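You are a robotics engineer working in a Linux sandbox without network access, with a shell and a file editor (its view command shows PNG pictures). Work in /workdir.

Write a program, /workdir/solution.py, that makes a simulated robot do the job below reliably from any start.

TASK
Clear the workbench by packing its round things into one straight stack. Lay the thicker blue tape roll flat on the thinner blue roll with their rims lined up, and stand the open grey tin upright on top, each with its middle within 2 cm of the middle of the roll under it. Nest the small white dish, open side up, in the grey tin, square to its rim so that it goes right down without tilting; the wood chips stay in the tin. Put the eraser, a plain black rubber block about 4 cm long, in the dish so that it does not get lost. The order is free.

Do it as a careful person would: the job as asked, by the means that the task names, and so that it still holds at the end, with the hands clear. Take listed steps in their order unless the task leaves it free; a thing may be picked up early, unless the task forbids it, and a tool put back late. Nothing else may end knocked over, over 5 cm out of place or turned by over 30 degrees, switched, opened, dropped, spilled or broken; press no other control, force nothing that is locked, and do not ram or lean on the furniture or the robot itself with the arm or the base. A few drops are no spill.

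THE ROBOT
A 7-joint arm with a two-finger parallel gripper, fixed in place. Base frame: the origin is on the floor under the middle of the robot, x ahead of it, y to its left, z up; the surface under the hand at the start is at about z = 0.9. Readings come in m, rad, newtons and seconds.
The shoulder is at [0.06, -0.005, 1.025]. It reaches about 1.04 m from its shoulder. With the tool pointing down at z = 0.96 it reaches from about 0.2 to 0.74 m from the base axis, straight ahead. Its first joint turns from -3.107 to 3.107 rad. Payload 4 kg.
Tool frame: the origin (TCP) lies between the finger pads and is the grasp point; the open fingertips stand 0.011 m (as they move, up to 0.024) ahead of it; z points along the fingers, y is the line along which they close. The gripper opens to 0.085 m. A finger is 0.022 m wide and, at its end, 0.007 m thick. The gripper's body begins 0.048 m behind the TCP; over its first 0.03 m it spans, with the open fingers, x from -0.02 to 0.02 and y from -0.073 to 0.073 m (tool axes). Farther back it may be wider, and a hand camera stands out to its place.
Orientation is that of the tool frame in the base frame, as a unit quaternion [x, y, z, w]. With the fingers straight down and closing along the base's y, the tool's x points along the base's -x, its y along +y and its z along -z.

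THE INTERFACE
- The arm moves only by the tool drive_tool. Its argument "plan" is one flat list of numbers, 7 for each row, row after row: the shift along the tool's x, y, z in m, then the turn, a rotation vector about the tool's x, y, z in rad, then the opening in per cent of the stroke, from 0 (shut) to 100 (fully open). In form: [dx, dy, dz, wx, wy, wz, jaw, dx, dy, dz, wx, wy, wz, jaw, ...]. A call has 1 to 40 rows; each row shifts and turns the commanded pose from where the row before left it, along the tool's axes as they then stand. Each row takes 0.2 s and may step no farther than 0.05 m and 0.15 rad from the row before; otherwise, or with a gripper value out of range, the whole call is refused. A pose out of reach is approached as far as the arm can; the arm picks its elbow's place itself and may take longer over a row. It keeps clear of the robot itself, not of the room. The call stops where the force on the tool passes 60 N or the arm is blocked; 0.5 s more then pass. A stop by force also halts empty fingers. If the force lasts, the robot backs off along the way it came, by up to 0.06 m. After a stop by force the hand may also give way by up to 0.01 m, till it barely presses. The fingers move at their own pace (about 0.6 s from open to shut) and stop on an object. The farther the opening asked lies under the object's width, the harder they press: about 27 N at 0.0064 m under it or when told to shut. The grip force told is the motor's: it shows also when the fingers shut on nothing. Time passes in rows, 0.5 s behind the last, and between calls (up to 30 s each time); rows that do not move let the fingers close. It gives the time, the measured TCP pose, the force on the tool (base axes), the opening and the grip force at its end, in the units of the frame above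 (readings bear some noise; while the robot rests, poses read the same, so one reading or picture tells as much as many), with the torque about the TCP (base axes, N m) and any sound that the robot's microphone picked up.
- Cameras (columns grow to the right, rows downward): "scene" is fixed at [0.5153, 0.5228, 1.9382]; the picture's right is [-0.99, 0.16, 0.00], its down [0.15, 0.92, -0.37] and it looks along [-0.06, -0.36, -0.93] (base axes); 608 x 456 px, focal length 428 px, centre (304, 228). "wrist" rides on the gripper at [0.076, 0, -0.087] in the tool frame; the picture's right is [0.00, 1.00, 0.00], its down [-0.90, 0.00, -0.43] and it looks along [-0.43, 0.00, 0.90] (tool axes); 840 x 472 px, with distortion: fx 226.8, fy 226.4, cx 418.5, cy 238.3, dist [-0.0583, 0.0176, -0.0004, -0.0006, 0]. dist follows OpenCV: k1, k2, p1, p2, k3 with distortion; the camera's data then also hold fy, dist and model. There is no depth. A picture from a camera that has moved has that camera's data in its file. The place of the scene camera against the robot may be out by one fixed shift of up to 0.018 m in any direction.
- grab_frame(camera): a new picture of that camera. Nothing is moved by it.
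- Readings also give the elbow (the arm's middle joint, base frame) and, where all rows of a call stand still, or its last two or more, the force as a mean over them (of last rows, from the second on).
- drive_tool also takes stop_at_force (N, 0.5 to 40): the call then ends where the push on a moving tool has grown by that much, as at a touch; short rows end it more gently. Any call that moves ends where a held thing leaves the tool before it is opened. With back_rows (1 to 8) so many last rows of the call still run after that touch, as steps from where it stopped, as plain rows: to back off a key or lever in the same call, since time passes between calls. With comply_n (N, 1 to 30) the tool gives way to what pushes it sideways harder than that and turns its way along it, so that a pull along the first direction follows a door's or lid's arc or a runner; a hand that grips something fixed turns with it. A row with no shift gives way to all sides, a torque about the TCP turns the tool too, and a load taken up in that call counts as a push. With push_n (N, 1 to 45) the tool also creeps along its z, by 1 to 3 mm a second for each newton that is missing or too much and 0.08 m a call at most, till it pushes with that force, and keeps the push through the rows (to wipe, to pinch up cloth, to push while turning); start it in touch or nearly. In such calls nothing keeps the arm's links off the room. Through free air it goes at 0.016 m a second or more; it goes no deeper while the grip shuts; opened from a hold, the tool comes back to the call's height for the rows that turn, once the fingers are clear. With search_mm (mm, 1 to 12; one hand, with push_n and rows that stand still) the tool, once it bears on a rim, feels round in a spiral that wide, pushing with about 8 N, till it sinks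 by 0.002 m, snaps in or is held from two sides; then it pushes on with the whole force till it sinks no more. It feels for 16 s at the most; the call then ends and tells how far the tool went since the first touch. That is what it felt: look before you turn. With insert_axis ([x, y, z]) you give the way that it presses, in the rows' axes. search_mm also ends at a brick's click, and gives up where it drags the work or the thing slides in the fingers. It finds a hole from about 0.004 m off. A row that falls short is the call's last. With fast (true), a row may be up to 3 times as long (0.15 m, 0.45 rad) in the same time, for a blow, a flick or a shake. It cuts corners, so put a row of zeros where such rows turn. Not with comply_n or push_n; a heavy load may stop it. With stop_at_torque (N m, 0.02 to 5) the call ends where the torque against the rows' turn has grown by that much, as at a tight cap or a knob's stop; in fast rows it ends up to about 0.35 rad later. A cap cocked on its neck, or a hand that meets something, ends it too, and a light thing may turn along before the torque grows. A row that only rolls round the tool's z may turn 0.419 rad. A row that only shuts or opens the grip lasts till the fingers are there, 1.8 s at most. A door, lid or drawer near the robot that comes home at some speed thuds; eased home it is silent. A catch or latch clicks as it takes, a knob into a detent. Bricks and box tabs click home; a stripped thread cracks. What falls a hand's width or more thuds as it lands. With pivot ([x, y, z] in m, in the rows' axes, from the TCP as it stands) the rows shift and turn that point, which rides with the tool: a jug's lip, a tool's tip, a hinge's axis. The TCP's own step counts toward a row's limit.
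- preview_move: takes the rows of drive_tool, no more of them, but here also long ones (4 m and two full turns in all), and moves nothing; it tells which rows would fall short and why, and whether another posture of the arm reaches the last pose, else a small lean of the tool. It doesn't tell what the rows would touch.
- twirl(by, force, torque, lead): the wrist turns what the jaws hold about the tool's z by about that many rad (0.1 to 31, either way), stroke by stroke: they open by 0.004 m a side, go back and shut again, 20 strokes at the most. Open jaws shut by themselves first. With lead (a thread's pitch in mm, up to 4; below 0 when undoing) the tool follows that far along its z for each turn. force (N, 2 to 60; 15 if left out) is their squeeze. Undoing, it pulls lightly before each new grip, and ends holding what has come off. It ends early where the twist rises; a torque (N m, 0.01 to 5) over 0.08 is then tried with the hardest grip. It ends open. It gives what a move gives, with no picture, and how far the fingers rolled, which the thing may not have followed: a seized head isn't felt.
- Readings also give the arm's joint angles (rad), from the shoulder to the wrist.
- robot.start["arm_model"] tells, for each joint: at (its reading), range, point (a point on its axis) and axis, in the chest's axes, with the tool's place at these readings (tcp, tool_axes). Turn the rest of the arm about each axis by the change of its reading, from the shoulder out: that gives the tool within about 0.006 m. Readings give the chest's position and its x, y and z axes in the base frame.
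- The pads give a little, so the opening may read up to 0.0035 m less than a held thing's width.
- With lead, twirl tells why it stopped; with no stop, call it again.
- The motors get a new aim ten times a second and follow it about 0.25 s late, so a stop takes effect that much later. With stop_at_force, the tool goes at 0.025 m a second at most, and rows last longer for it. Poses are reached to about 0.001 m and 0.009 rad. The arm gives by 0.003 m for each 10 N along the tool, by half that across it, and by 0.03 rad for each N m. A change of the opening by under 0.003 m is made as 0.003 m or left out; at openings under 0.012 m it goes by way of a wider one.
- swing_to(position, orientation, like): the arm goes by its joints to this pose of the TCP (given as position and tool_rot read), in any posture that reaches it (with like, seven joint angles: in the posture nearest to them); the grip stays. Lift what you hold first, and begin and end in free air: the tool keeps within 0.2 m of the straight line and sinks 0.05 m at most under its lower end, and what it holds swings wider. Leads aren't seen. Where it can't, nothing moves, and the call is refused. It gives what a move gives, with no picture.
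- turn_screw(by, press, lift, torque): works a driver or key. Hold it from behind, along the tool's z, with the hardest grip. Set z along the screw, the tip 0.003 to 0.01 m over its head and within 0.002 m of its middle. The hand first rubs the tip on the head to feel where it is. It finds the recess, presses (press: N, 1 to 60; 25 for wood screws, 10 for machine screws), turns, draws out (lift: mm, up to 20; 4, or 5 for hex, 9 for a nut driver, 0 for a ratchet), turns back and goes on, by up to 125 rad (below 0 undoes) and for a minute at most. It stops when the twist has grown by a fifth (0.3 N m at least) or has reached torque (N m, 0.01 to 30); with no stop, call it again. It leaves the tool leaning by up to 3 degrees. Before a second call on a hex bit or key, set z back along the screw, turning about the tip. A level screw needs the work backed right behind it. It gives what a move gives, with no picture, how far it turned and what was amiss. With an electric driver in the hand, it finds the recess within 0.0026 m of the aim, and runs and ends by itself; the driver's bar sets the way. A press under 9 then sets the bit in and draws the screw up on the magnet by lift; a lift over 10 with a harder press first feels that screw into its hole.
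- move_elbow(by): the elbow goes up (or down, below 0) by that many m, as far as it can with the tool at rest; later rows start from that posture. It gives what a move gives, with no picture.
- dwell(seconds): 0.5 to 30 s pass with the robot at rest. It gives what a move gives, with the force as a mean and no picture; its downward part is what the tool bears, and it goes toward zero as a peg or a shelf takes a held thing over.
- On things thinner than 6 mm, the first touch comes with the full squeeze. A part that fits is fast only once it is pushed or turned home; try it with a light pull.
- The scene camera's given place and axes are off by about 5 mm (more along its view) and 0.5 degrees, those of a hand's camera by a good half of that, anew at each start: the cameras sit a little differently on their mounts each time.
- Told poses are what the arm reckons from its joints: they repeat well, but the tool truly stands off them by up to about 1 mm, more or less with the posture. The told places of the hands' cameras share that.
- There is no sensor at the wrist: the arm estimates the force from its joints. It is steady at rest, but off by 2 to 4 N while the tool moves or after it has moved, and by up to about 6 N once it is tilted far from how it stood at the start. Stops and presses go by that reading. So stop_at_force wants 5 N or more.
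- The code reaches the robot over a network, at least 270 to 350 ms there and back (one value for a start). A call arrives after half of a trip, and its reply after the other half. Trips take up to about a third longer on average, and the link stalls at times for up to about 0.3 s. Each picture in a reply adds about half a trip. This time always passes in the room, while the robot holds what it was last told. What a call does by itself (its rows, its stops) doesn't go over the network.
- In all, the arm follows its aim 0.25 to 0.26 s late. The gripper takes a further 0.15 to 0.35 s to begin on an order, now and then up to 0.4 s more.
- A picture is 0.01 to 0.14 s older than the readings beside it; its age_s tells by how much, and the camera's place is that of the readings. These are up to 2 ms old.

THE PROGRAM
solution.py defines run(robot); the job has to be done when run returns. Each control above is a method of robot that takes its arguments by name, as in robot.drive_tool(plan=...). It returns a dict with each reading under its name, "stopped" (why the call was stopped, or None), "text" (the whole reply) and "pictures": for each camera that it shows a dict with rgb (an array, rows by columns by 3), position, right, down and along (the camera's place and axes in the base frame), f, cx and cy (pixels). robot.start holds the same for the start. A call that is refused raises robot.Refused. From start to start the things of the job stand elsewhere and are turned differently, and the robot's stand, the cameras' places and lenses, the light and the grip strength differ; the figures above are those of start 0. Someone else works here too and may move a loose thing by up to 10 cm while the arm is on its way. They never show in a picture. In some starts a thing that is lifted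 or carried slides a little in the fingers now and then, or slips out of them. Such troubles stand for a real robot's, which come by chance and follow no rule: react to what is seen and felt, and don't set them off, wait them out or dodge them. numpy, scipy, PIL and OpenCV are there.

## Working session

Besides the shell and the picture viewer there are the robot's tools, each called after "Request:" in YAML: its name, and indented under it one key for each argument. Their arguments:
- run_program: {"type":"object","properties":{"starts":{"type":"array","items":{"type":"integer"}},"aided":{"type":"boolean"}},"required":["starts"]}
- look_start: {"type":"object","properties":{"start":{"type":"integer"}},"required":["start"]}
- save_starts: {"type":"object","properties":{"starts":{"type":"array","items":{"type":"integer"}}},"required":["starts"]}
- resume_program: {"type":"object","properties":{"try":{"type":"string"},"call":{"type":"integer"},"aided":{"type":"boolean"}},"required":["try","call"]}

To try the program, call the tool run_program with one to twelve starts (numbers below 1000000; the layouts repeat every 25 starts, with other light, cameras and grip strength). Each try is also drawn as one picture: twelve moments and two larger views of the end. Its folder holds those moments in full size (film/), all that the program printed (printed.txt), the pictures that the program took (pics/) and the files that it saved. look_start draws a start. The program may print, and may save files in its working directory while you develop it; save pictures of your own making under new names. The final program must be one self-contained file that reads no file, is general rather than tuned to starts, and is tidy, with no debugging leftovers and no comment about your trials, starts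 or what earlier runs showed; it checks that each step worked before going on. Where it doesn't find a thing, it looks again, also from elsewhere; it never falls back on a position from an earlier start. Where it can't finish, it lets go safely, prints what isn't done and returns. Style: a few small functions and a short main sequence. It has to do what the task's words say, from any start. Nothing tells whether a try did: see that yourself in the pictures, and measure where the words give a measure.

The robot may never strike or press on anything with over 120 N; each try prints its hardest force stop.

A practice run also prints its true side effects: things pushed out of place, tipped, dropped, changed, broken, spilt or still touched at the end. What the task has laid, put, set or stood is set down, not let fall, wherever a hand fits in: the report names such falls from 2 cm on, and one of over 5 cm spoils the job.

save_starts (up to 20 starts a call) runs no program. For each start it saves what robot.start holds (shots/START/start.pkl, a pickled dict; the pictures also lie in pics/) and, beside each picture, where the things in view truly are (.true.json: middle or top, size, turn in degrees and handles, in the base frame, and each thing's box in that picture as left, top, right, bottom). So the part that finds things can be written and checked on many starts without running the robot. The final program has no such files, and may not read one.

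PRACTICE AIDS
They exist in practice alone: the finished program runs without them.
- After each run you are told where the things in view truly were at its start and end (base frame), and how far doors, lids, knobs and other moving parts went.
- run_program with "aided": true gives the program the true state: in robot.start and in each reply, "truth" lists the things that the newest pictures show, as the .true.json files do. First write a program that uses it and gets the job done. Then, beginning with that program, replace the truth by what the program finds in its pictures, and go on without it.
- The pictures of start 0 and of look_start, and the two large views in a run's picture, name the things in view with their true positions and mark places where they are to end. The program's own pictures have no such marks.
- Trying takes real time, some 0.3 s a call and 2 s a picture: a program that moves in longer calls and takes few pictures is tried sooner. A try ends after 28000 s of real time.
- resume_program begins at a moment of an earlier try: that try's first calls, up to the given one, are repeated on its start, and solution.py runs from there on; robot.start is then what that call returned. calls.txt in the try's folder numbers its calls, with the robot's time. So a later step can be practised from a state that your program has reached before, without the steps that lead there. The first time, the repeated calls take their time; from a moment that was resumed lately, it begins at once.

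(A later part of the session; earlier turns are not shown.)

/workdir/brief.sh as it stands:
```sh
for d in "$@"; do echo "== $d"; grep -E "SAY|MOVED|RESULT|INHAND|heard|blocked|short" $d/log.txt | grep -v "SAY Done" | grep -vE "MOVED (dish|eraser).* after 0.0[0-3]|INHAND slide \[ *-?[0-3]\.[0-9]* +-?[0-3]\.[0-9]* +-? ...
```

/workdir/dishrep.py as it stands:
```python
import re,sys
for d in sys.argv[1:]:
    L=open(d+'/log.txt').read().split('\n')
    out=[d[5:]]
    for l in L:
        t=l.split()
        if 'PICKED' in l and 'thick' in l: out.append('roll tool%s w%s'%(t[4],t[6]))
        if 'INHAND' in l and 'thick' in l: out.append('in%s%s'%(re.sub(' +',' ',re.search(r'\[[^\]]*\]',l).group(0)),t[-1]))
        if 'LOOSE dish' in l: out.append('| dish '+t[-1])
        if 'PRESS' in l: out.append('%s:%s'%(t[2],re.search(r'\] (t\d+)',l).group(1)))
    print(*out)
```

Request:
run_program:
  starts: [1,2,4,5,8,14,15,37]
  aided: true

```text
start 1: the program ran to its end; ended at 213 s after 117 calls; force stops 0; side effects: none; picture: runs/021_start1/film.png
truly, at the start (base frame, m): blue masking tape roll middle [0.48, 0.37, 0.971], turned -45.0 degrees; masking tape middle [0.76, 0.092, 0.912], turned 121.0 degrees; scrap tin middle [0.574, -0.048, 0.93], turned 3.0 degrees; white oil dish middle [0.605, 0.205, 0.918], turned 21.0 degrees; black eraser middle [0.303, 0.592, 0.914], turned -39.0 degrees; wood chip middle [0.575, -0.066, 0.908], turned 3.0 degrees; wood chip middle [0.574, -0.048, 0.908], turned 7.0 degrees; wood chip middle [0.573, -0.03, 0.908], turned 11.0 degrees; fret spacing card middle [0.425, 0.211, 0.902], turned -107.0 degrees
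truly, at the end (base frame, m): blue masking tape roll middle [0.763, 0.095, 0.949], turned -77.0 degrees; masking tape middle [0.76, 0.092, 0.912], turned 121.0 degrees; scrap tin middle [0.764, 0.089, 1.003], turned 15.0 degrees; white oil dish middle [0.764, 0.09, 1.014], turned 15.0 degrees; black eraser middle [0.764, 0.091, 1.006], turned -164.0 degrees; fret spacing card middle [0.425, 0.211, 0.902], turned -107.0 degrees; outer handscrew handle middle [0.553, 0.333, 0.926], turned to 0.0 degrees (shut 0.0, open 360.0); blue pencil middle [0.381, 0.32, 0.906], turned -117.0 degrees; handscrew jaw middle [0.49, 0.386, 0.925], turned to 0.0 degrees (shut -12.0, open 38.0); wooden handscrew clamp middle [0.438, 0.387, 0.925], turned -108.0 degrees; mahogany offcut middle [0.228, 0.282, 0.933], turned -90.0 degrees; inner handscrew handle middle [0.38, 0.39, 0.927], turned to -0.0 degrees (shut 0.0, open 360.0)
truly, parts that move: inner handscrew handle turns from 0 (shut) to 360 (open) degrees: -0 at the start, -0 to -0 on the way, -0 at the end; handscrew jaw turns from -12 (shut) to 38 (open) degrees: -0 at the start, -0 to -0 on the way, 0 at the end; outer handscrew handle turns from 0 (shut) to 360 (open) degrees: -0 at the start, -0 to -0 on the way, 0 at the end; blue bar clamp jaw slides from 0 (shut) to 420 (open) mm: 0 at the start, 0 to 0 on the way, 0 at the end; grey bar clamp jaw slides from 0 (shut) to 420 (open) mm: 0 at the start, 0 to 0 on the way, 0 at the end
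Done.

start 2: the program ran to its end; ended at 222 s after 121 calls; force stops 0; side effects: none; picture: runs/021_start2/film.png
truly, at the start (base frame, m): blue masking tape roll middle [0.48, 0.37, 0.971], turned -45.0 degrees; masking tape middle [0.718, 0.227, 0.912], turned -136.0 degrees; scrap tin middle [0.574, -0.102, 0.93], turned 104.0 degrees; white oil dish middle [0.527, 0.05, 0.918], turned 23.0 degrees; black eraser middle [0.303, 0.592, 0.914], turned -39.0 degrees; mahogany offcut middle [0.228, 0.282, 0.933], turned -90.0 degrees; inner handscrew handle middle [0.38, 0.39, 0.927], turned to -0.0 degrees (shut 0.0, open 360.0); loose ebony fretboard middle [0.268, 0.483, 0.912], turned -132.0 degrees; blue pencil middle [0.381, 0.32, 0.906], turned -117.0 degrees; spiral notepad middle [0.336, 0.429, 0.905], turned -111.0 degrees; green bench mat middle [0.247, 0.483, 0.901], turned -45.0 degrees; wooden handscrew clamp middle [0.438, 0.387, 0.925], turned -108.0 degrees; small glue bottle middle [0.246, 0.52, 0.911], turned -133.0 degrees; fret spacing card middle [0.425, 0.211, 0.902], turned -107.0 degrees; guitar neck middle [0.04, 0.516, 0.976], turned 63.0 degrees; handscrew jaw middle [0.49, 0.386, 0.925], turned to -0.0 degrees (shut -12.0, open 38.0)
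truly, at the end (base frame, m): blue masking tape roll middle [0.718, 0.227, 0.949], turned -62.0 degrees; masking tape middle [0.718, 0.227, 0.912], turned -136.0 degrees; scrap tin middle [0.72, 0.222, 1.003], turned 132.0 degrees; white oil dish middle [0.72, 0.222, 1.014], turned 29.0 degrees; black eraser middle [0.719, 0.222, 1.006], turned -167.0 degrees; fret spacing card middle [0.425, 0.211, 0.902], turned -107.0 degrees; outer handscrew handle middle [0.553, 0.333, 0.926], turned to -0.0 degrees (shut 0.0, open 360.0); blue pencil middle [0.381, 0.32, 0.906], turned -117.0 degrees; wooden handscrew clamp middle [0.438, 0.387, 0.925], turned -108.0 degrees; handscrew jaw middle [0.49, 0.386, 0.925], turned to -0.0 degrees (shut -12.0, open 38.0); inner handscrew handle middle [0.38, 0.39, 0.927], turned to 0.0 degrees (shut 0.0, open 360.0); mahogany offcut middle [0.228, 0.282, 0.933], turned -90.0 degrees; spiral notepad middle [0.336, 0.429, 0.905], turned -111.0 degrees
truly, parts that move: inner handscrew handle turns from 0 (shut) to 360 (open) degrees: -0 at the start, -0 to -0 on the way, 0 at the end; handscrew jaw turns from -12 (shut) to 38 (open) degrees: -0 at the start, -0 to -0 on the way, -0 at the end; outer handscrew handle turns from 0 (shut) to 360 (open) degrees: -0 at the start, -0 to -0 on the way, -0 at the end
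Done.

start 4: the program ran to its end; ended at 269 s after 142 calls; force stops 0; side effects: none; picture: runs/021_start4/film.png
truly, at the start (base frame, m): blue masking tape roll middle [0.445, 0.405, 0.971], turned -45.0 degrees; masking tape middle [0.601, 0.194, 0.912], turned -148.0 degrees; scrap tin middle [0.696, -0.1, 0.93], turned -147.0 degrees; white oil dish middle [0.52, 0.06, 0.918], turned 101.0 degrees; black eraser middle [0.268, 0.627, 0.914], turned -39.0 degrees; wood chip middle [0.686, -0.085, 0.908], turned -147.0 degrees; wood chip middle [0.696, -0.1, 0.908], turned -143.0 degrees; fret spacing card middle [0.389, 0.246, 0.902], turned -107.0 degrees; wood chip middle [0.706, -0.115, 0.908], turned -139.0 degrees
truly, at the end (base frame, m): blue masking tape roll middle [0.601, 0.196, 0.949], turned -66.0 degrees; masking tape middle [0.601, 0.194, 0.912], turned -148.0 degrees; scrap tin middle [0.603, 0.191, 1.003], turned -120.0 degrees; white oil dish middle [0.603, 0.19, 1.014], turned 111.0 degrees; black eraser middle [0.603, 0.191, 1.006], turned -160.0 degrees; fret spacing card middle [0.389, 0.246, 0.902], turned -107.0 degrees; outer handscrew handle middle [0.518, 0.369, 0.926], turned to 0.0 degrees (shut 0.0, open 360.0); blue pencil middle [0.346, 0.356, 0.906], turned -117.0 degrees; handscrew jaw middle [0.455, 0.421, 0.925], turned to 0.0 degrees (shut -12.0, open 38.0); wooden handscrew clamp middle [0.402, 0.422, 0.925], turned -108.0 degrees; inner handscrew handle middle [0.345, 0.425, 0.927], turned to -0.0 degrees (shut 0.0, open 360.0); mahogany offcut middle [0.193, 0.317, 0.933], turned -90.0 degrees
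truly, parts that move: outer handscrew handle turns from 0 (shut) to 360 (open) degrees: -0 at the start, -0 to -0 on the way, 0 at the end; handscrew jaw turns from -12 (shut) to 38 (open) degrees: -0 at the start, -0 to -0 on the way, 0 at the end; inner handscrew handle turns from 0 (shut) to 360 (open) degrees: -0 at the start, -0 to -0 on the way, -0 at the end; blue bar clamp pad slides from 0 (shut) to 25 (open) mm: -0 at the start, -0 to -0 on the way, -0 at the end
Setback: the dish did not come to rest on the tin
Done.

start 5: the program ran to its end; ended at 279 s after 146 calls; force stops 0; side effects: none; picture: runs/021_start5/film.png
truly, at the start (base frame, m): blue masking tape roll middle [0.48, 0.37, 0.971], turned -45.0 degrees; masking tape middle [0.786, 0.058, 0.912], turned -65.0 degrees; scrap tin middle [0.672, -0.025, 0.93], turned -172.0 degrees; white oil dish middle [0.643, 0.17, 0.918], turned -33.0 degrees; black eraser middle [0.303, 0.592, 0.914], turned -39.0 degrees; fret spacing card middle [0.425, 0.211, 0.902], turned -107.0 degrees; wood chip middle [0.672, -0.025, 0.908], turned -168.0 degrees; wood chip middle [0.674, -0.043, 0.908], turned -164.0 degrees; wood chip middle [0.669, -0.007, 0.908], turned -172.0 degrees; blue bar clamp pad middle [0.521, -0.11, 0.747], slid to -0.0 (shut 0.0, open 0.025); mahogany offcut middle [0.228, 0.282, 0.933], turned -90.0 degrees; blue bar clamp middle [0.46, -0.049, 0.734], turned -45.0 degrees
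truly, at the end (base frame, m): blue masking tape roll middle [0.79, 0.057, 0.949], turned -83.0 degrees; masking tape middle [0.786, 0.058, 0.912], turned -65.0 degrees; scrap tin middle [0.791, 0.051, 1.003], turned -167.0 degrees; white oil dish middle [0.791, 0.051, 1.018], turned -48.0 degrees; black eraser middle [0.789, 0.049, 1.01], turned -177.0 degrees; fret spacing card middle [0.425, 0.211, 0.902], turned -107.0 degrees; outer handscrew handle middle [0.553, 0.333, 0.926], turned to 0.0 degrees (shut 0.0, open 360.0); blue pencil middle [0.381, 0.32, 0.906], turned -117.0 degrees; handscrew jaw middle [0.49, 0.386, 0.925], turned to 0.0 degrees (shut -12.0, open 38.0); wooden handscrew clamp middle [0.438, 0.387, 0.925], turned -108.0 degrees
truly, parts that move: blue bar clamp pad slides from 0 (shut) to 25 (open) mm: -0 at the start, -0 to -0 on the way, -0 at the end; outer handscrew handle turns from 0 (shut) to 360 (open) degrees: -0 at the start, -0 to -0 on the way, 0 at the end; blue bar clamp handle turns from 0 (shut) to 360 (open) degrees: -0 at the start, -0 to -0 on the way, -0 at the end; blue bar clamp jaw slides from 0 (shut) to 420 (open) mm: 0 at the start, 0 to 0 on the way, 0 at the end; handscrew jaw turns from -12 (shut) to 38 (open) degrees: -0 at the start, -0 to -0 on the way, 0 at the end; inner handscrew handle turns from 0 (shut) to 360 (open) degrees: -0 at the start, -0 to -0 on the way, 0 at the end; grey bar clamp handle turns from 0 (shut) to 360 (open) degrees: 0 at the start, 0 to 0 on the way, 0 at the end; grey bar clamp jaw slides from 0 (shut) to 420 (open) mm: 0 at the start, 0 to 0 on the way, 0 at the end
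Setback: the thick roll did not come to rest on the thin roll
Done.

start 8: the program ran to its end; ended at 243 s after 131 calls; force stops 0; side effects: none; picture: runs/021_start8/film.png
truly, at the start (base frame, m): blue masking tape roll middle [0.48, 0.37, 0.971], turned -45.0 degrees; masking tape middle [0.793, 0.195, 0.912], turned 116.0 degrees; scrap tin middle [0.653, -0.102, 0.93], turned 108.0 degrees; white oil dish middle [0.503, -0.016, 0.918], turned -85.0 degrees; black eraser middle [0.303, 0.592, 0.914], turned -39.0 degrees; inner handscrew handle middle [0.38, 0.39, 0.927], turned to -0.0 degrees (shut 0.0, open 360.0); blue pencil middle [0.381, 0.32, 0.906], turned -117.0 degrees; mahogany offcut middle [0.228, 0.282, 0.933], turned -90.0 degrees; wooden handscrew clamp middle [0.438, 0.387, 0.925], turned -108.0 degrees; fret spacing card middle [0.425, 0.211, 0.902], turned -107.0 degrees; handscrew jaw middle [0.49, 0.386, 0.925], turned to -0.0 degrees (shut -12.0, open 38.0); spiral notepad middle [0.336, 0.429, 0.905], turned -111.0 degrees; outer handscrew handle middle [0.553, 0.333, 0.926], turned to -0.0 degrees (shut 0.0, open 360.0); loose ebony fretboard middle [0.268, 0.483, 0.912], turned -132.0 degrees; green bench mat middle [0.247, 0.483, 0.901], turned -45.0 degrees; small glue bottle middle [0.246, 0.52, 0.911], turned -133.0 degrees
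truly, at the end (base frame, m): blue masking tape roll middle [0.795, 0.195, 0.949], turned -66.0 degrees; masking tape middle [0.793, 0.195, 0.912], turned 116.0 degrees; scrap tin middle [0.796, 0.191, 1.003], turned 132.0 degrees; white oil dish middle [0.796, 0.192, 1.014], turned -74.0 degrees; black eraser middle [0.795, 0.193, 1.006], turned -171.0 degrees; fret spacing card middle [0.425, 0.211, 0.902], turned -107.0 degrees; outer handscrew handle middle [0.553, 0.333, 0.926], turned to -0.0 degrees (shut 0.0, open 360.0); blue pencil middle [0.381, 0.32, 0.906], turned -117.0 degrees; handscrew jaw middle [0.49, 0.386, 0.925], turned to -0.0 degrees (shut -12.0, open 38.0); wooden handscrew clamp middle [0.438, 0.387, 0.925], turned -108.0 degrees; inner handscrew handle middle [0.38, 0.39, 0.927], turned to 0.0 degrees (shut 0.0, open 360.0); mahogany offcut middle [0.228, 0.282, 0.933], turned -90.0 degrees
truly, parts that move: inner handscrew handle turns from 0 (shut) to 360 (open) degrees: -0 at the start, -0 to -0 on the way, 0 at the end; handscrew jaw turns from -12 (shut) to 38 (open) degrees: -0 at the start, -0 to -0 on the way, -0 at the end; outer handscrew handle turns from 0 (shut) to 360 (open) degrees: -0 at the start, -0 to -0 on the way, -0 at the end
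Done.

start 14: the program ran to its end; ended at 218 s after 117 calls; force stops 0; side effects: none; picture: runs/021_start14/film.png
truly, at the start (base frame, m): blue masking tape roll middle [0.48, 0.37, 0.971], turned -45.0 degrees; masking tape middle [0.782, 0.077, 0.912], turned 38.0 degrees; scrap tin middle [0.657, -0.111, 0.93], turned -121.0 degrees; white oil dish middle [0.521, 0.05, 0.918], turned -170.0 degrees; black eraser middle [0.303, 0.592, 0.914], turned -39.0 degrees; blue pencil middle [0.381, 0.32, 0.906], turned -117.0 degrees; inner handscrew handle middle [0.38, 0.39, 0.927], turned to -0.0 degrees (shut 0.0, open 360.0); mahogany offcut middle [0.228, 0.282, 0.933], turned -90.0 degrees; wooden handscrew clamp middle [0.438, 0.387, 0.925], turned -108.0 degrees; fret spacing card middle [0.425, 0.211, 0.902], turned -107.0 degrees; handscrew jaw middle [0.49, 0.386, 0.925], turned to -0.0 degrees (shut -12.0, open 38.0); outer handscrew handle middle [0.553, 0.333, 0.926], turned to -0.0 degrees (shut 0.0, open 360.0); spiral notepad middle [0.336, 0.429, 0.905], turned -111.0 degrees; loose ebony fretboard middle [0.268, 0.483, 0.912], turned -132.0 degrees; green bench mat middle [0.247, 0.483, 0.901], turned -45.0 degrees; small glue bottle middle [0.246, 0.52, 0.911], turned -133.0 degrees
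truly, at the end (base frame, m): blue masking tape roll middle [0.781, 0.075, 0.949], turned -75.0 degrees; masking tape middle [0.782, 0.077, 0.912], turned 38.0 degrees; scrap tin middle [0.78, 0.068, 1.003], turned -106.0 degrees; white oil dish middle [0.78, 0.068, 1.015], turned 177.0 degrees; black eraser middle [0.779, 0.066, 1.006], turned 173.0 degrees; fret spacing card middle [0.425, 0.211, 0.902], turned -107.0 degrees; outer handscrew handle middle [0.553, 0.333, 0.926], turned to -0.0 degrees (shut 0.0, open 360.0); blue pencil middle [0.381, 0.32, 0.906], turned -117.0 degrees; handscrew jaw middle [0.49, 0.386, 0.925], turned to -0.0 degrees (shut -12.0, open 38.0); wooden handscrew clamp middle [0.438, 0.387, 0.925], turned -108.0 degrees
truly, parts that move: inner handscrew handle turns from 0 (shut) to 360 (open) degrees: -0 at the start, -0 to -0 on the way, 0 at the end; handscrew jaw turns from -12 (shut) to 38 (open) degrees: -0 at the start, -0 to -0 on the way, -0 at the end; outer handscrew handle turns from 0 (shut) to 360 (open) degrees: -0 at the start, -0 to -0 on the way, -0 at the end
Done.

start 15: the program ran to its end; ended at 231 s after 124 calls; force stops 0; side effects: none; picture: runs/021_start15/film.png
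truly, at the start (base frame, m): blue masking tape roll middle [0.445, 0.405, 0.971], turned -45.0 degrees; masking tape middle [0.682, 0.098, 0.912], turned 50.0 degrees; scrap tin middle [0.517, 0.015, 0.93], turned -174.0 degrees; white oil dish middle [0.458, 0.124, 0.918], turned -143.0 degrees; black eraser middle [0.268, 0.627, 0.914], turned -39.0 degrees; wood chip middle [0.519, -0.003, 0.908], turned -166.0 degrees; wood chip middle [0.517, 0.015, 0.908], turned -170.0 degrees; wood chip middle [0.515, 0.033, 0.908], turned -174.0 degrees; blue bar clamp pad middle [0.485, -0.074, 0.747], slid to -0.0 (shut 0.0, open 0.025)
truly, at the end (base frame, m): blue masking tape roll middle [0.684, 0.099, 0.949], turned -76.0 degrees; masking tape middle [0.682, 0.098, 0.912], turned 50.0 degrees; scrap tin middle [0.686, 0.092, 1.003], turned -166.0 degrees; white oil dish middle [0.686, 0.092, 1.018], turned -147.0 degrees; black eraser middle [0.687, 0.093, 1.01], turned -167.0 degrees; fret spacing card middle [0.389, 0.246, 0.902], turned -107.0 degrees; outer handscrew handle middle [0.518, 0.369, 0.926], turned to -0.0 degrees (shut 0.0, open 360.0); blue pencil middle [0.346, 0.356, 0.906], turned -117.0 degrees; handscrew jaw middle [0.455, 0.421, 0.925], turned to -0.0 degrees (shut -12.0, open 38.0)
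truly, parts that move: blue bar clamp pad slides from 0 (shut) to 25 (open) mm: -0 at the start, -0 to -0 on the way, -0 at the end; inner handscrew handle turns from 0 (shut) to 360 (open) degrees: -0 at the start, -0 to -0 on the way, -0 at the end; handscrew jaw turns from -12 (shut) to 38 (open) degrees: -0 at the start, -0 to -0 on the way, -0 at the end; outer handscrew handle turns from 0 (shut) to 360 (open) degrees: -0 at the start, -0 to -0 on the way, -0 at the end
Done.

start 37: the program ran to its end; ended at 242 s after 133 calls; force stops 0; side effects: none; picture: runs/021_start37/film.png
truly, at the start (base frame, m): blue masking tape roll middle [0.48, 0.441, 0.971], turned -45.0 degrees; masking tape middle [0.822, 0.263, 0.912], turned -4.0 degrees; scrap tin middle [0.736, -0.029, 0.93], turned -153.0 degrees; white oil dish middle [0.704, 0.169, 0.918], turned -84.0 degrees; black eraser middle [0.303, 0.663, 0.914], turned -39.0 degrees; fret spacing card middle [0.425, 0.281, 0.902], turned -107.0 degrees; mahogany offcut middle [0.228, 0.352, 0.933], turned -90.0 degrees; blue pencil middle [0.381, 0.391, 0.906], turned -117.0 degrees; blue bar clamp middle [0.46, 0.022, 0.734], turned -45.0 degrees; outer handscrew handle middle [0.553, 0.404, 0.926], turned to -0.0 degrees (shut 0.0, open 360.0); wooden handscrew clamp middle [0.438, 0.458, 0.925], turned -108.0 degrees; blue bar clamp pad middle [0.521, -0.039, 0.747], slid to -0.0 (shut 0.0, open 0.025); inner handscrew handle middle [0.38, 0.461, 0.927], turned to -0.0 degrees (shut 0.0, open 360.0)
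truly, at the end (base frame, m): blue masking tape roll middle [0.821, 0.265, 0.949], turned -66.0 degrees; masking tape middle [0.822, 0.263, 0.912], turned -4.0 degrees; scrap tin middle [0.822, 0.261, 1.003], turned -130.0 degrees; white oil dish middle [0.821, 0.262, 1.014], turned -79.0 degrees; black eraser middle [0.819, 0.262, 1.005], turned -158.0 degrees; fret spacing card middle [0.425, 0.281, 0.902], turned -107.0 degrees; outer handscrew handle middle [0.553, 0.404, 0.926], turned to -0.0 degrees (shut 0.0, open 360.0); blue pencil middle [0.381, 0.391, 0.906], turned -117.0 degrees; wooden handscrew clamp middle [0.438, 0.458, 0.925], turned -108.0 degrees; handscrew jaw middle [0.49, 0.456, 0.925], turned to -0.0 degrees (shut -12.0, open 38.0); mahogany offcut middle [0.228, 0.352, 0.933], turned -90.0 degrees; inner handscrew handle middle [0.38, 0.461, 0.927], turned to 0.0 degrees (shut 0.0, open 360.0)
truly, parts that move: outer handscrew handle turns from 0 (shut) to 360 (open) degrees: -0 at the start, -0 to -0 on the way, -0 at the end; blue bar clamp pad slides from 0 (shut) to 25 (open) mm: -0 at the start, -0 to -0 on the way, -0 at the end; inner handscrew handle turns from 0 (shut) to 360 (open) degrees: -0 at the start, -0 to -0 on the way, 0 at the end; handscrew jaw turns from -12 (shut) to 38 (open) degrees: -0 at the start, -0 to -0 on the way, -0 at the end
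Done.
```

```bash
cd /workdir && bash brief.sh runs/021* && python3 dishrep.py runs/021*
```

```text
== runs/021_start1
151.2 INHAND slide [-1.3 2.5 -0.5] dish [0.574, -0.046, 0.957] t5
213.0 RESULT thick roll [3. 3. 37.] t0 tin [1. -6. 54.] t0 dish [0. 1. 11.] t2 eraser [0. 1. -8.] t2
== runs/021_start14
217.5 RESULT thick roll [-1. -2. 37.] t0 tin [-1. -7. 54.] t0 dish [0. 0. 12.] t0 eraser [-1. -2. -9.] t0
== runs/021_start15
230.6 RESULT thick roll [2. 1. 37.] t0 tin [2. -7. 54.] t0 dish [0. 0. 15.] t1 eraser [1. 1. -8.] t1
== runs/021_start2
222.3 RESULT thick roll [0. 0. 37.] t0 tin [2. -5. 54.] t0 dish [0. 0. 11.] t0 eraser [-1. 0. -8.] t0
== runs/021_start37
241.6 RESULT thick roll [-1. 2. 37.] t0 tin [1. -4. 54.] t0 dish [-1. 1. 11.] t4 eraser [-2. 0. -9.] t4
== runs/021_start4
158.1 SAY Setback: the dish did not come to rest on the tin
269.2 RESULT thick roll [0. 2. 37.] t0 tin [2. -5. 54.] t0 dish [0. -1. 11.] t1 eraser [0. 1. -8.] t1
== runs/021_start5
 65.0 SAY Setback: the thick roll did not come to rest on the thin roll
 73.9 INHAND slide [2.1 2.1 -20.3] thick roll [0.481, 0.37, 0.971] t1
107.7 INHAND slide [2.1 0.2 -1.7] thick roll [0.789, 0.057, 0.956] t8
109.2 MOVED thick roll [0.789, 0.057, 0.956] [0.79, 0.057, 0.949] tilt 0 tcp before 0.049 after 0.049
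278.8 RESULT thick roll [4. -1. 37.] t0 tin [1. -6. 54.] t0 dish [0. 0. 15.] t0 eraser [-2. -2. -8.] t0
== runs/021_start8
242.5 RESULT thick roll [2. 0. 37.] t0 tin [1. -4. 54.] t0 dish [0. 1. 11.] t1 eraser [-1. 1. -8.] t1
021_start1 roll tool14 w0.0155 in[ 0.7 1.7 -3.1]t1 | dish t4 0.4:t4 1.0:t2
021_start14 roll tool17 w0.0164 in[ 0.3 -0. -2.2]t1 | dish t2 0.9:t0 0.5:t0
021_start15 roll tool1 w0.0155 in[ 0.3 0.9 -0.8]t0 | dish t1 3.6:t1 4.1:t1
021_start2 roll tool13 w0.0161 in[ 1.3 0.5 -1.4]t0 | dish t1 -0.2:t0 -0.5:t0
021_start37 roll tool31 w0.0181 in[-0.3 -0.8 0.5]t1 | dish t4 -0.6:t4 0.4:t3
021_start4 roll tool0 w0.0156 in[ 0.3 1.4 -1.3]t0 | dish t0 | dish t2 2.6:t2 -inf:t2
021_start5 roll tool17 w0.0157 in[ 2.1 2.1 -20.3]t1 roll tool18 w0.0165 in[ 2.1 0.2 -1.7]t8 | dish t0 3.5:t0 4.8:t0
021_start8 roll tool23 w0.0168 in[-0.3 0.5 0.8]t1 | dish t1 1.1:t1 -0.8:t1
```

```bash
cd /workdir && cat main.py
```

```text
"""Stack the tape rolls and the tin, with the dish in the tin and the eraser in the dish."""
from collections import namedtuple
from contextlib import suppress

import cv2
import numpy as np
from scipy.ndimage import maximum_filter
from scipy.optimize import least_squares
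from scipy.spatial.transform import Rotation

UP = np.array([0.0, 0.0, 1.0])
SHOULDER = np.array([0.06, -0.005, 1.025])
CAMERA = np.array([0.076, 0.0, -0.087])  # the wrist camera, in tool axes
HAND_LENGTH = 0.31  # wrist to TCP
ARM_LENGTH = 0.715  # shoulder to wrist, with the elbow still a little bent
OPEN = 0.085
FINGER_WIDTH = 0.022
TABLE = 0.9
TRAVEL = TABLE + 0.14  # TCP height at which hand and load pass over the bench
TOUCH, PRESS = 6, 15  # N
MAX_SETBACKS = 10

# radius: of the circle that shows best from above (on a roll, where tape meets core)
# rests: heights over the table at which the thing's foot is looked for
Thing = namedtuple('Thing', 'name radius height rests')
THIN = Thing('thin roll', 0.0415, 0.025, (0.0,))
THICK = Thing('thick roll', 0.0391, 0.048, (0.0, 0.012, 0.024, 0.036, 0.048, 0.06))
TIN = Thing('tin', 0.039, 0.06, (0.0, THIN.height + THICK.height))
DISH = Thing('dish', 0.0371, 0.037, (0.0,))
ERASER = Thing('eraser', None, 0.012, (0.0, 0.012))
ERASER_FACE = 0.038, 0.019
ROLLS = THIN, THICK
STEPS = (THICK, THIN), (ERASER, DISH), (DISH, TIN), (TIN, THICK)

# approach, width, release: openings before, during and after the hold
# aside, depth: where the pads meet the thing, from the middle of its top
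# bite: how far the fingertips reach past that point
# sink: how far the foot goes below the top of what receives it
# leeway: how much too early it may touch there, for having shifted in the fingers
Grip = namedtuple('Grip', 'approach width release aside depth bite sink leeway')
GRIPS = {
    THICK: Grip(0.045, 0.017, 0.04, 0.0432, 0.012, 0.016, 0.0, 0.018),
    TIN: Grip(OPEN, 0.079, OPEN, 0.0, 0.012, 0.013, 0.0, 0.009),
    DISH: Grip(OPEN, 0.073, OPEN, 0.0, 0.001, 0.014, 0.022, 0.009),
    ERASER: Grip(0.034, 0.019, 0.025, 0.0, 0.006, 0.004, 0.031, 0.015),
}

Sighting = namedtuple('Sighting', 'top yaw view')
Load = namedtuple('Load', 'thing width foot origin')  # foot: in tool axes; origin: the pose of the grip


class Setback(Exception):
    """A step went wrong; the bench has to be looked at anew."""


# ---------------------------------------------------------------- geometry

def apart(a, b):
    return np.hypot(*(a - b)[:2])


def at_height(point, z):
    return np.array([point[0], point[1], z])


def bearing(point):
    return np.arctan2(point[1] - SHOULDER[1], point[0] - SHOULDER[0])


def polar(angle, distance, z):
    return at_height(SHOULDER + distance * np.array([np.cos(angle), np.sin(angle), 0.0]), z)


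def turn(rotation_vector):
    return Rotation.from_rotvec(rotation_vector).as_matrix()


def turn_between(first, second):
    """The rotation vector, in the first axes, that leads to the second."""
    return Rotation.from_matrix(first.T @ second).as_rotvec()


def hand_axes(point, tilt=0.0, roll=0.0):
    """Fingers down and leaning away from the robot; unrolled, the camera is on the far side."""
    return Rotation.from_euler('ZYX', [bearing(point), -tilt, np.pi]).as_matrix() @ turn(roll * UP)


def reachable(position, axes):
    return np.linalg.norm(position - HAND_LENGTH * axes[:, 2] - SHOULDER) < ARM_LENGTH


def least_tilt(works, start=0.0):
    for tilt in np.arange(start, 1.1, 0.02):
        if works(tilt):
            return tilt
    raise Setback('out of reach')


def fingertip(opening):
    """How far the fingertips stand ahead of the TCP."""
    return np.sqrt(0.0571 ** 2 - (opening / 2 - 0.0055) ** 2) - 0.0325


# ---------------------------------------------------------------- pictures

class View:
    """A picture together with the camera that took it."""

    def __init__(self, picture, shift):
        self.picture = picture
        self.rgb = cv2.GaussianBlur(np.asarray(picture['rgb'], np.float32), (0, 0), 0.6)
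        self.axes = np.array([picture[key] for key in ('right', 'down', 'along')]).T
        self.eye = np.array(picture['position']) + self.axes @ shift
        self.white = np.percentile(self.rgb, 90)

    def colours(self, grid):
        """The colours at a grid of points in the base frame; NaN outside the picture."""
        pic, rays = self.picture, (grid - self.eye) @ self.axes
        x, y = np.moveaxis(rays[..., :2] / np.maximum(rays[..., 2:], 0.01), -1, 0)
        k1, k2, p1, p2 = pic.get('dist', [0] * 4)[:4]
        rr = x * x + y * y
        gain = 1 + k1 * rr + k2 * rr * rr
        u = (x * gain + 2 * p1 * x * y + p2 * (rr + 2 * x * x)) * pic['f'] + pic['cx']
        v = (y * gain + 2 * p2 * x * y + p1 * (rr + 2 * y * y)) * pic.get('fy', pic['f']) + pic['cy']
        return cv2.remap(self.rgb, u.astype(np.float32), v.astype(np.float32), cv2.INTER_LINEAR,
                         borderValue=(np.nan,) * 3)

    def onto_level(self, points, z):
        """Slide points along their lines of sight to a height."""
        rays = points - self.eye
        return self.eye + rays * (z - self.eye[2]) / rays[..., 2:]


def blueness(rgb):
    return np.nan_to_num((rgb[..., 2] - rgb[..., 0]) / (rgb[..., 2] + rgb[..., 0] + 20))


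def flat(offsets):
    """Complex offsets as level vectors."""
    return np.dstack([offsets.real, offsets.imag, 0 * offsets.real])


class Plan:
    """A square of a level plane as a view shows it. Offsets within it are complex numbers."""

    def __init__(self, view, centre, half, cell):
        ticks = np.arange(-half, half + cell / 2, cell)
        self.cell, self.offsets = cell, ticks + 1j * ticks[:, None]
        self.grid = centre + flat(self.offsets)
        rgb = view.colours(self.grid)
        self.light = np.nan_to_num(rgb.mean(2) / view.white)
        self.blue = blueness(rgb)
        dy, dx = np.gradient(cv2.GaussianBlur(np.log(rgb + 15), (0, 0), 0.7), axis=(0, 1))
        slope = np.nan_to_num(dx + 1j * dy)
        slope = 3 * slope - 2 * slope.mean(2, keepdims=True)  # hue counts more than shade
        self.edges = (slope ** 2).sum(2) / ((abs(slope) ** 2).sum(2) + 0.0012)

    def mean(self, image, offsets, weights=1):
        """For each cell, the mean of an image at these offsets from it."""
        rows, cols = np.round(np.array([offsets.imag, offsets.real]) / self.cell).astype(int)
        size, pad = len(image), abs(np.r_[rows, cols]).max()
        image = np.pad(image, pad)
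        terms = np.broadcast(rows + pad, cols + pad, np.complex64(weights))
        return sum(w * image[r:r + size, c:c + size] for r, c, w in terms).real / len(offsets)

    def outline(self, offsets, normals):
        """For each cell, how well edges follow this closed outline round it (1 at best)."""
        sides = [self.mean(self.edges, o, n.conj() ** 2)
                 for o, n in zip(np.split(offsets, 4), np.split(normals, 4))]
        return (np.mean(sides, 0) + np.min(sides, 0)) / 2


def ring(count=48):
    return np.exp(2j * np.pi * (np.arange(count) + 0.5) / count)


def round_score(plan, thing):
    """A circle of the thing's size, with blue round it if and only if it is a roll."""
    core, inner, fringe, outer = (plan.mean(plan.blue, size * thing.radius * ring(16))
                                  for size in (0.45, 0.82, 1.17, 1.5))
    if thing in ROLLS:
        coloured = fringe - inner > 0.2
    else:
        coloured = np.max([inner, fringe, outer], 0) - core < 0.27
    return plan.outline(thing.radius * ring(), ring()) * coloured


def eraser_score(plan, yaw):
    """A dark rectangle of the eraser's size on the bench, which is lighter than the floor."""
    normals = np.repeat([1, 1j, -1, -1j], 8)
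    square = normals * (1 + 1j * np.tile(np.linspace(-0.8, 0.8, 8), 4))
    spin = np.exp(1j * yaw)
    offsets = (square.real * ERASER_FACE[0] + 1j * square.imag * ERASER_FACE[1]) / 2 * spin
    dark = plan.mean(plan.light > 0.42, 0.7 * offsets[::2]) < 0.1
    on_bench = np.minimum(plan.mean(np.minimum(plan.light, 0.5), 0.06 * ring(12)) / 0.4, 1)
    return plan.outline(offsets, normals * spin) * dark * on_bench ** 2


def spots(view, thing, centre, half, cell, least):
    """The places in a view that look like the thing's top, best first."""
    found = []
    for rest in thing.rests:
        plan = Plan(view, at_height(centre, TABLE + rest + thing.height), half, cell)
        if thing is ERASER:
            score = np.max([eraser_score(plan, yaw) for yaw in np.radians(range(0, 180, 10))], 0)
        else:
            score = round_score(plan, thing)
        peaks = (score == maximum_filter(score, int(0.03 / cell))) & (score > least)
        found += zip(score[peaks], plan.grid[peaks])
    best = []
    for _, spot in sorted(found, key=lambda item: -item[0]):
        ahead = spot[0] > SHOULDER[0] and 0.25 < apart(spot, SHOULDER) < 0.95
        if ahead and all(apart(spot, other) > 0.04 for other in best):
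            best.append(spot)
    return best


def edge_points(view, thing, top, reach):
    """The strongest edge on each spoke of the thing's circle, within reach of it."""
    grid = top + flat((thing.radius + np.arange(-reach, reach, 0.0002)) * ring(120)[:, None])
    slope = np.nan_to_num(np.gradient(view.colours(grid), axis=1))
    if thing in ROLLS:
        strength = slope[..., 2] - slope[..., 0]
    else:
        strength = np.linalg.norm(3 * slope - 2 * slope.mean(2, keepdims=True), axis=2)
    best = strength.argmax(1)
    clear = (best > 0) & (best < grid.shape[1] - 1) & (strength.max(1) > 0.4)
    return grid[np.arange(len(grid)), best][clear]


def fit_rim(view, thing, top):
    """Fit the thing's circle to a view: its middle, and the share of it that fits."""
    def misfit(shift):
        middle = top + shift
        return np.linalg.norm(view.onto_level(points, middle[2]) - middle, axis=1) - thing.radius

    shift = np.zeros(3)
    for reach in (0.012 if thing in ROLLS else 0.005, 0.004, 0.002, 0.0012):
        points = edge_points(view, thing, top + shift, reach)
        shift = least_squares(lambda x: np.r_[misfit(x), 0.05 * x], shift, loss='cauchy',
                              f_scale=0.0005, x_scale=0.001).x
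    return top + shift, np.sum(abs(misfit(shift)) < 0.0007) / 120


def measure_eraser(view, spot):
    plan, yaws = Plan(view, spot, 0.07, 0.001), np.radians(range(0, 180, 3))
    scores = np.array([eraser_score(plan, yaw) * (abs(plan.offsets) < 0.005) for yaw in yaws])
    k, row, col = np.nonzero(scores >= 0.9 * scores.max())
    yaw = np.angle(np.exp(2j * yaws[k]).sum()) / 2
    return Sighting(plan.grid[row, col].mean(0), yaw, view) if scores.max() > 0.6 else None


def measure(view, thing, spot):
    """Confirm a spot in a close view and place it exactly; None if it is something else."""
    if thing is ERASER:
        return measure_eraser(view, spot)
    top, share = fit_rim(view, thing, spot)
    if thing in ROLLS:  # at a height where it cannot lie, it is the other roll
        sighting = Sighting(top, 0.0, view)
        fits = -0.006 < top[2] - TABLE - thing.height < max(thing.rests) + 0.006
    else:
        sighting = Sighting(view.onto_level(top, spot[2]), 0.0, view)
        fits = abs(top[2] - spot[2]) < 0.018 and (spot[2] > TABLE + 0.1 or not ringed_in_blue(sighting))
    return sighting if share > 0.55 and fits and not (thing is DISH and shows_chips(sighting)) else None


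def ringed_in_blue(sighting):
    spokes = sighting.top + flat(np.arange(0.02, 0.08, 0.002) * ring(24)[:, None])
    bluest = blueness(sighting.view.colours(spokes)).max(1)
    return np.mean(bluest > np.median(inside(sighting)[1]) + 0.25) > 0.6


def inside(sighting):
    """Lightness and blueness of what lies within the rim of the dish or the tin."""
    plan = Plan(sighting.view, sighting.top, 0.03, 0.001)
    disc = abs(plan.offsets) < 0.03
    return plan.light[disc], plan.blue[disc]


def shows_chips(sighting):
    light, blue = inside(sighting)
    return np.mean((blue < np.median(blue) - 0.1) & (light > 0.45 * np.median(light))) > 0.06


def shows_eraser(sighting):
    light, _ = inside(sighting)
    return np.mean(light < 0.45 * np.median(light)) > 0.04


# ---------------------------------------------------------------- the arm

class Arm:
    """Moves the tool in base coordinates and keeps track of what it holds."""

    def __init__(self, robot):
        self.robot, self.opening, self.load = robot, OPEN, None
        self.camera_shift, self.clearance = np.zeros(3), TRAVEL
        self.take_pose(robot.start)

    def take_pose(self, reply):
        self.position = np.array(reply['position'])
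        self.axes = Rotation.from_quat(reply['tool_rot']).as_matrix()
        self.width = reply['gripper_width']

    def keeps_level(self):
        return self.load is not None and self.load.thing is not ERASER

    def unfold(self):
        """Swing into the plain elbow-up posture, in which no joint is near its end."""
        for aside, distance in ((0.0, 0.35), (0.0, 0.45), (0.5, 0.35), (-0.5, 0.35)):
            position = polar(bearing(self.position) + aside, distance, TABLE + 0.35)
            with suppress(self.robot.Refused):
                self.take_pose(self.robot.swing_to(
                    position=position.tolist(),
                    orientation=Rotation.from_matrix(hand_axes(position)).as_quat().tolist(),
                    like=[bearing(position), 0.0, 0.0, 1.5, 0.0, 1.6, 0.0]))
                return

    def rows(self, position, axes, step):
        """A plan that goes round the robot's axis, so it neither cuts in nor winds the wrist."""
        ends = np.array([[bearing(p), apart(p, SHOULDER), p[2]] for p in (self.position, position)])
        swing, outward, rise = ends[1] - ends[0]
        twist = turn_between(turn(swing * UP) @ self.axes, axes)
        length = np.linalg.norm([swing * ends[:, 1].max(), outward, rise])
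        count = int(min(40, 1 + max(length / step, (abs(swing) + np.linalg.norm(twist)) / 0.14)))
        plan, here, facing = [], self.position, self.axes
        for part in np.arange(1, count + 1) / count:
            there = polar(*(ends[0] + part * (ends[1] - ends[0])))
            turned = turn(part * swing * UP) @ self.axes @ turn(part * twist)
            plan += [*facing.T @ (there - here), *turn_between(facing, turned), 100 * (self.opening / OPEN)]
            here, facing = there, turned
        return [float(value) for value in plan]

    def move(self, position, axes=None, step=0.04, **guard):
        """Go to a pose; with a guard, tell whether a touch ended the move."""
        axes = self.axes if axes is None else axes
        reply = self.robot.drive_tool(plan=self.rows(position, axes, step), **guard)
        self.take_pose(reply)
        if self.load and abs(self.width - self.load.width) > 0.005:
            name, self.load = self.load.thing.name, None
            raise Setback(f'the {name} slipped out of the fingers')
        if guard and reply['stopped']:
            return True
        miss = np.linalg.norm(self.position - position)
        if reply['stopped'] or miss > 0.012:
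            raise Setback(reply['stopped'] or 'the arm fell short')
        if miss < 0.003:  # the next rows start from the commanded pose, not the measured one
            self.position, self.axes = position, axes
        return False

    def set_fingers(self, opening):
        self.opening = opening
        self.move(self.position)

    def within_reach(self, position, axes):
        """This pose, leaned as far as the reach demands and the load allows."""
        sideways = hand_axes(position)[:, 1]
        tilt = least_tilt(lambda t: reachable(position, turn(t * sideways) @ axes))
        if self.keeps_level() and tilt > 0.05:
            raise Setback(f'cannot carry the {self.load.thing.name} that far')
        return position, turn(tilt * sideways) @ axes

    def travel(self, position, axes):
        """Go above a pose, over the top of everything on the bench."""
        if self.position[2] < self.clearance - 0.003:
            self.move(*self.within_reach(at_height(self.position, self.clearance), self.axes), step=0.02)
        self.move(*self.within_reach(at_height(position, max(position[2], self.clearance)), axes))

    def withdraw(self):
        home = polar(bearing(self.position), 0.45, TABLE + 0.3)
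        self.travel(home, hand_axes(home))

    def settle(self, position, axes, beyond, force=TOUCH):
        """Come down on a pose until something touches, and tell how high above it that was."""
        self.travel(position, axes)
        touched = self.move(position + 0.02 * UP, axes, step=0.004, stop_at_force=TOUCH)
        touched = touched or self.move(position - beyond * UP, step=0.003, stop_at_force=force)
        return self.position[2] - position[2] if touched else -np.inf

    def facing(self, point):
        """The present axes, swung round the robot towards a point."""
        return turn((bearing(point) - bearing(self.position)) * UP) @ self.axes

    def picture(self, camera='wrist'):
        shift = self.camera_shift if camera == 'wrist' else np.zeros(3)
        return View(self.robot.grab_frame(camera=camera)['pictures'][camera], shift)

    def look_at(self, point, height=0.08, tilt=0.0, roll=0.0):
        """Picture a point from above, along the fingers, so that they hide none of it."""
        def pose(axes):
            beside = point - axes @ CAMERA
            z = max(self.clearance, point[2] + height)
            return beside + axes[:, 2] * (z - beside[2]) / axes[2, 2], axes

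        if self.keeps_level():
            axes = self.facing(point)
        else:
            tilt = least_tilt(lambda t: reachable(*pose(hand_axes(point, t, roll))), tilt)
            axes = hand_axes(point, tilt, roll)
        self.travel(*pose(axes))
        return self.picture()


# ---------------------------------------------------------------- finding things

class Bench:
    """What has been seen where."""

    def __init__(self, arm):
        self.arm, self.seen, self.doubted = arm, {}, set()

    def taken(self, spot, thing):
        return any(apart(spot, seen.top) < 0.04 for other, seen in self.seen.items() if other is not thing)

    def likely(self, view, thing, centre, half):
        """The best few spots in a wide view; those where something else stands come last."""
        found = spots(view, thing, centre, half, 0.0025, 0.35)[:4]
        return sorted(found, key=lambda spot: self.taken(spot, thing))

    def guesses(self, thing):
        """Where the thing was, then what a higher look, the scene camera and a sweep suggest."""
        if thing in self.seen:
            last = self.seen[thing].top
            yield last
            yield from self.likely(self.arm.look_at(last, 0.2), thing, last, 0.25)
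        yield from self.likely(self.arm.picture('scene'), thing, SHOULDER + [0.4, 0, 0], 0.9)
        for angle in (0.0, 0.7, 1.4, -0.7, -1.4):
            middle = polar(angle, 0.65, TABLE)
            yield from self.likely(self.arm.look_at(middle, 0.27, 0.3), thing, middle, 0.4)

    def inspect(self, thing, guess):
        for _ in range(3):
            view = self.arm.look_at(guess)
            found = spots(view, thing, guess, 0.15, 0.0015, 0.5)
            if not found:
                return None
            if np.linalg.norm(found[0] - guess) < 0.02:
                return measure(view, thing, found[0])
            guess = found[0]
        return None

    def find(self, thing):
        """Look for a thing now; the hand ends above it."""
        for guess in self.guesses(thing):
            sighting = self.inspect(thing, guess)
            if sighting and not (thing is ERASER and self.taken(sighting.top, thing)):
                self.seen[thing] = sighting
                self.doubted.discard(thing)
                return sighting
        raise Setback(f'cannot find the {thing.name}')

    def recall(self, thing):
        return self.seen[thing] if thing in self.seen and thing not in self.doubted else self.find(thing)


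def calibrate(arm, bench):
    """Shift the wrist camera so that views of one roll from all sides agree."""
    for _ in range(3):
        guess = bench.find(THICK).top
        views = [arm.look_at(guess, tilt=tilt, roll=roll)
                 for tilt, roll in ((0, -1.4), (0, 0), (0, 1.4), (0.6, 0))]
        tops = np.concatenate([fit_rim(view, THICK, guess)[0] for view in views])
        system = np.vstack([np.c_[np.eye(3), -view.axes] for view in views])
        solution = np.linalg.lstsq(system, tops, rcond=None)[0]
        if abs(system @ solution - tops).max() < 0.002:
            arm.camera_shift = solution[3:]
            bench.doubted.add(THICK)
            return
    raise Setback('the views of the wrist camera do not agree')


# ---------------------------------------------------------------- handling things

def grip_pose(thing, sighting, tilt):
    grip, roll = GRIPS[thing], 0.0
    if thing is ERASER:
        roll = (bearing(sighting.top) - sighting.yaw + np.pi / 2) % np.pi - np.pi / 2
    axes = hand_axes(sighting.top, tilt, roll)
    offset = [0.0, grip.aside, grip.bite - fingertip(grip.width)]
    return sighting.top - grip.depth * UP + axes @ offset, axes


def pick(arm, thing, sighting, destination):
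    """Take a thing, with the hand leaning just enough to bring it level to its destination."""
    def works(tilt):
        if thing is ERASER:  # it need not stay level
            position, axes = grip_pose(thing, sighting, tilt)
            return reachable(position + 0.03 * UP, axes)
        poses = [grip_pose(thing, end, tilt) for end in (sighting, destination)]
        return all(reachable(at_height(position, TRAVEL + 0.015), axes) for position, axes in poses)

    grip = GRIPS[thing]
    position, axes = grip_pose(thing, sighting, least_tilt(works))
    arm.opening = grip.approach
    doubt = 0.012 if thing is ERASER else 0.0  # its height is felt, with the fingertips beside it
    if arm.settle(position, axes, doubt) > doubt + 0.004:
        raise Setback(f'a finger came down on the {thing.name}')
    foot = axes.T @ (sighting.top - thing.height * UP - position)
    if thing is ERASER:
        position, foot = arm.position + 0.002 * UP, (fingertip(grip.width) + 0.001) * UP
        arm.move(position)
    arm.set_fingers(max(grip.width - 0.013, 0.0))
    if abs(arm.width - grip.width) > 0.005:
        arm.set_fingers(grip.approach)
        raise Setback(f'the fingers missed the {thing.name}')
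    arm.load = Load(thing, arm.width, foot, (position, axes))
    if thing is TIN:
        arm.clearance = TRAVEL
    arm.move(position + 0.025 * UP, step=0.01)


def let_go(arm):
    thing = arm.load.thing
    if thing is ERASER:  # the dish is narrowest at its floor, where opening fingers would wedge
        arm.move(arm.position + 0.004 * UP)
    if thing is TIN:  # on the stack it is the tallest thing on the bench
        arm.clearance = max(TRAVEL, arm.position[2] + 0.07)
    arm.load = None
    arm.set_fingers(GRIPS[thing].release)
    arm.move(*arm.within_reach(arm.position + 0.035 * UP, arm.axes), step=0.01)


def put_back(arm):
    arm.settle(*arm.load.origin, 0.012)
    let_go(arm)


def lower_onto(arm, point):
    """Lower the load's foot onto a point, and tell whether it came to bear where it should."""
    thing, axes = arm.load.thing, arm.facing(point)
    if thing is ERASER:
        axes = arm.within_reach(point + 0.04 * UP, hand_axes(point))[1]
    if thing is TIN:  # it is barely wider than the roll's hole: a little aside, its edge cannot drop in
        point = point + 0.006 * axes[:, 1]
    position = point - GRIPS[thing].sink * UP - axes @ arm.load.foot
    return -np.inf < arm.settle(position, axes, 0.012) < GRIPS[thing].leeway


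def press_rim(arm, top, veer):
    """Level the dish in the tin by pressing on its rim, with one fingertip on either side."""
    def pose(tilt):
        axes = turn(veer * UP) @ hand_axes(top, tilt)
        return top + axes @ [FINGER_WIDTH / 2, 0.0, -fingertip(arm.opening)], axes

    arm.opening = 0.065
    tilt = least_tilt(lambda t: reachable(pose(t)[0] + 0.03 * UP, pose(t)[1]), 0.1)
    arm.settle(*pose(tilt), beyond=0.012, force=PRESS)
    arm.opening = 0.07


def transfer(arm, bench, thing, onto):
    destination = bench.recall(onto)
    source = bench.find(thing)
    bench.doubted |= {thing, onto} - {THIN}
    pick(arm, thing, source, destination)
    destination = bench.find(onto)
    if not lower_onto(arm, destination.top):
        raise Setback(f'the {thing.name} did not come to rest on the {onto.name}')
    let_go(arm)
    if thing is DISH:
        for veer in (-0.75, 0.75):
            press_rim(arm, bench.find(TIN).top, veer)
    bench.seen[thing] = source._replace(top=destination.top + (thing.height - GRIPS[thing].sink) * UP)
    bench.doubted |= {onto} - set(ROLLS)


def next_step(bench, slack):
    """The first thing that is not yet in its place, and that place; None when all are."""
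    thin, thick = bench.recall(THIN).top, bench.recall(THICK).top
    if apart(thick, thin) > slack or abs(thick[2] - thin[2] - THICK.height) > 0.007:
        return THICK, THIN
    tin = bench.recall(TIN)
    if shows_chips(tin):
        return (DISH, TIN) if shows_eraser(bench.recall(DISH)) else (ERASER, DISH)
    if not shows_eraser(tin):
        return ERASER, TIN
    if apart(tin.top, thick) > 0.014:
        return TIN, THICK
    return None


def recover(arm):
    """Set down what is still held and get clear of the bench."""
    with suppress(Setback):
        if arm.load:
            put_back(arm)
    with suppress(Setback):
        if arm.load:
            let_go(arm)
        arm.withdraw()
        arm.unfold()


def run(robot):
    arm = Arm(robot)
    bench = Bench(arm)
    arm.unfold()
    step = STEPS[0]
    for attempt in range(len(STEPS) + MAX_SETBACKS):
        try:
            if not arm.camera_shift.any():
                calibrate(arm, bench)
            step = next_step(bench, 0.004 + 0.001 * attempt)
            if step is None:
                break
            transfer(arm, bench, *step)
        except Setback as trouble:
            print('Setback:', trouble)
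            recover(arm)
    with suppress(Setback):
        arm.withdraw()
    print('Done.' if step is None else f'Not done: {step[0].name} to {step[1].name}')
```

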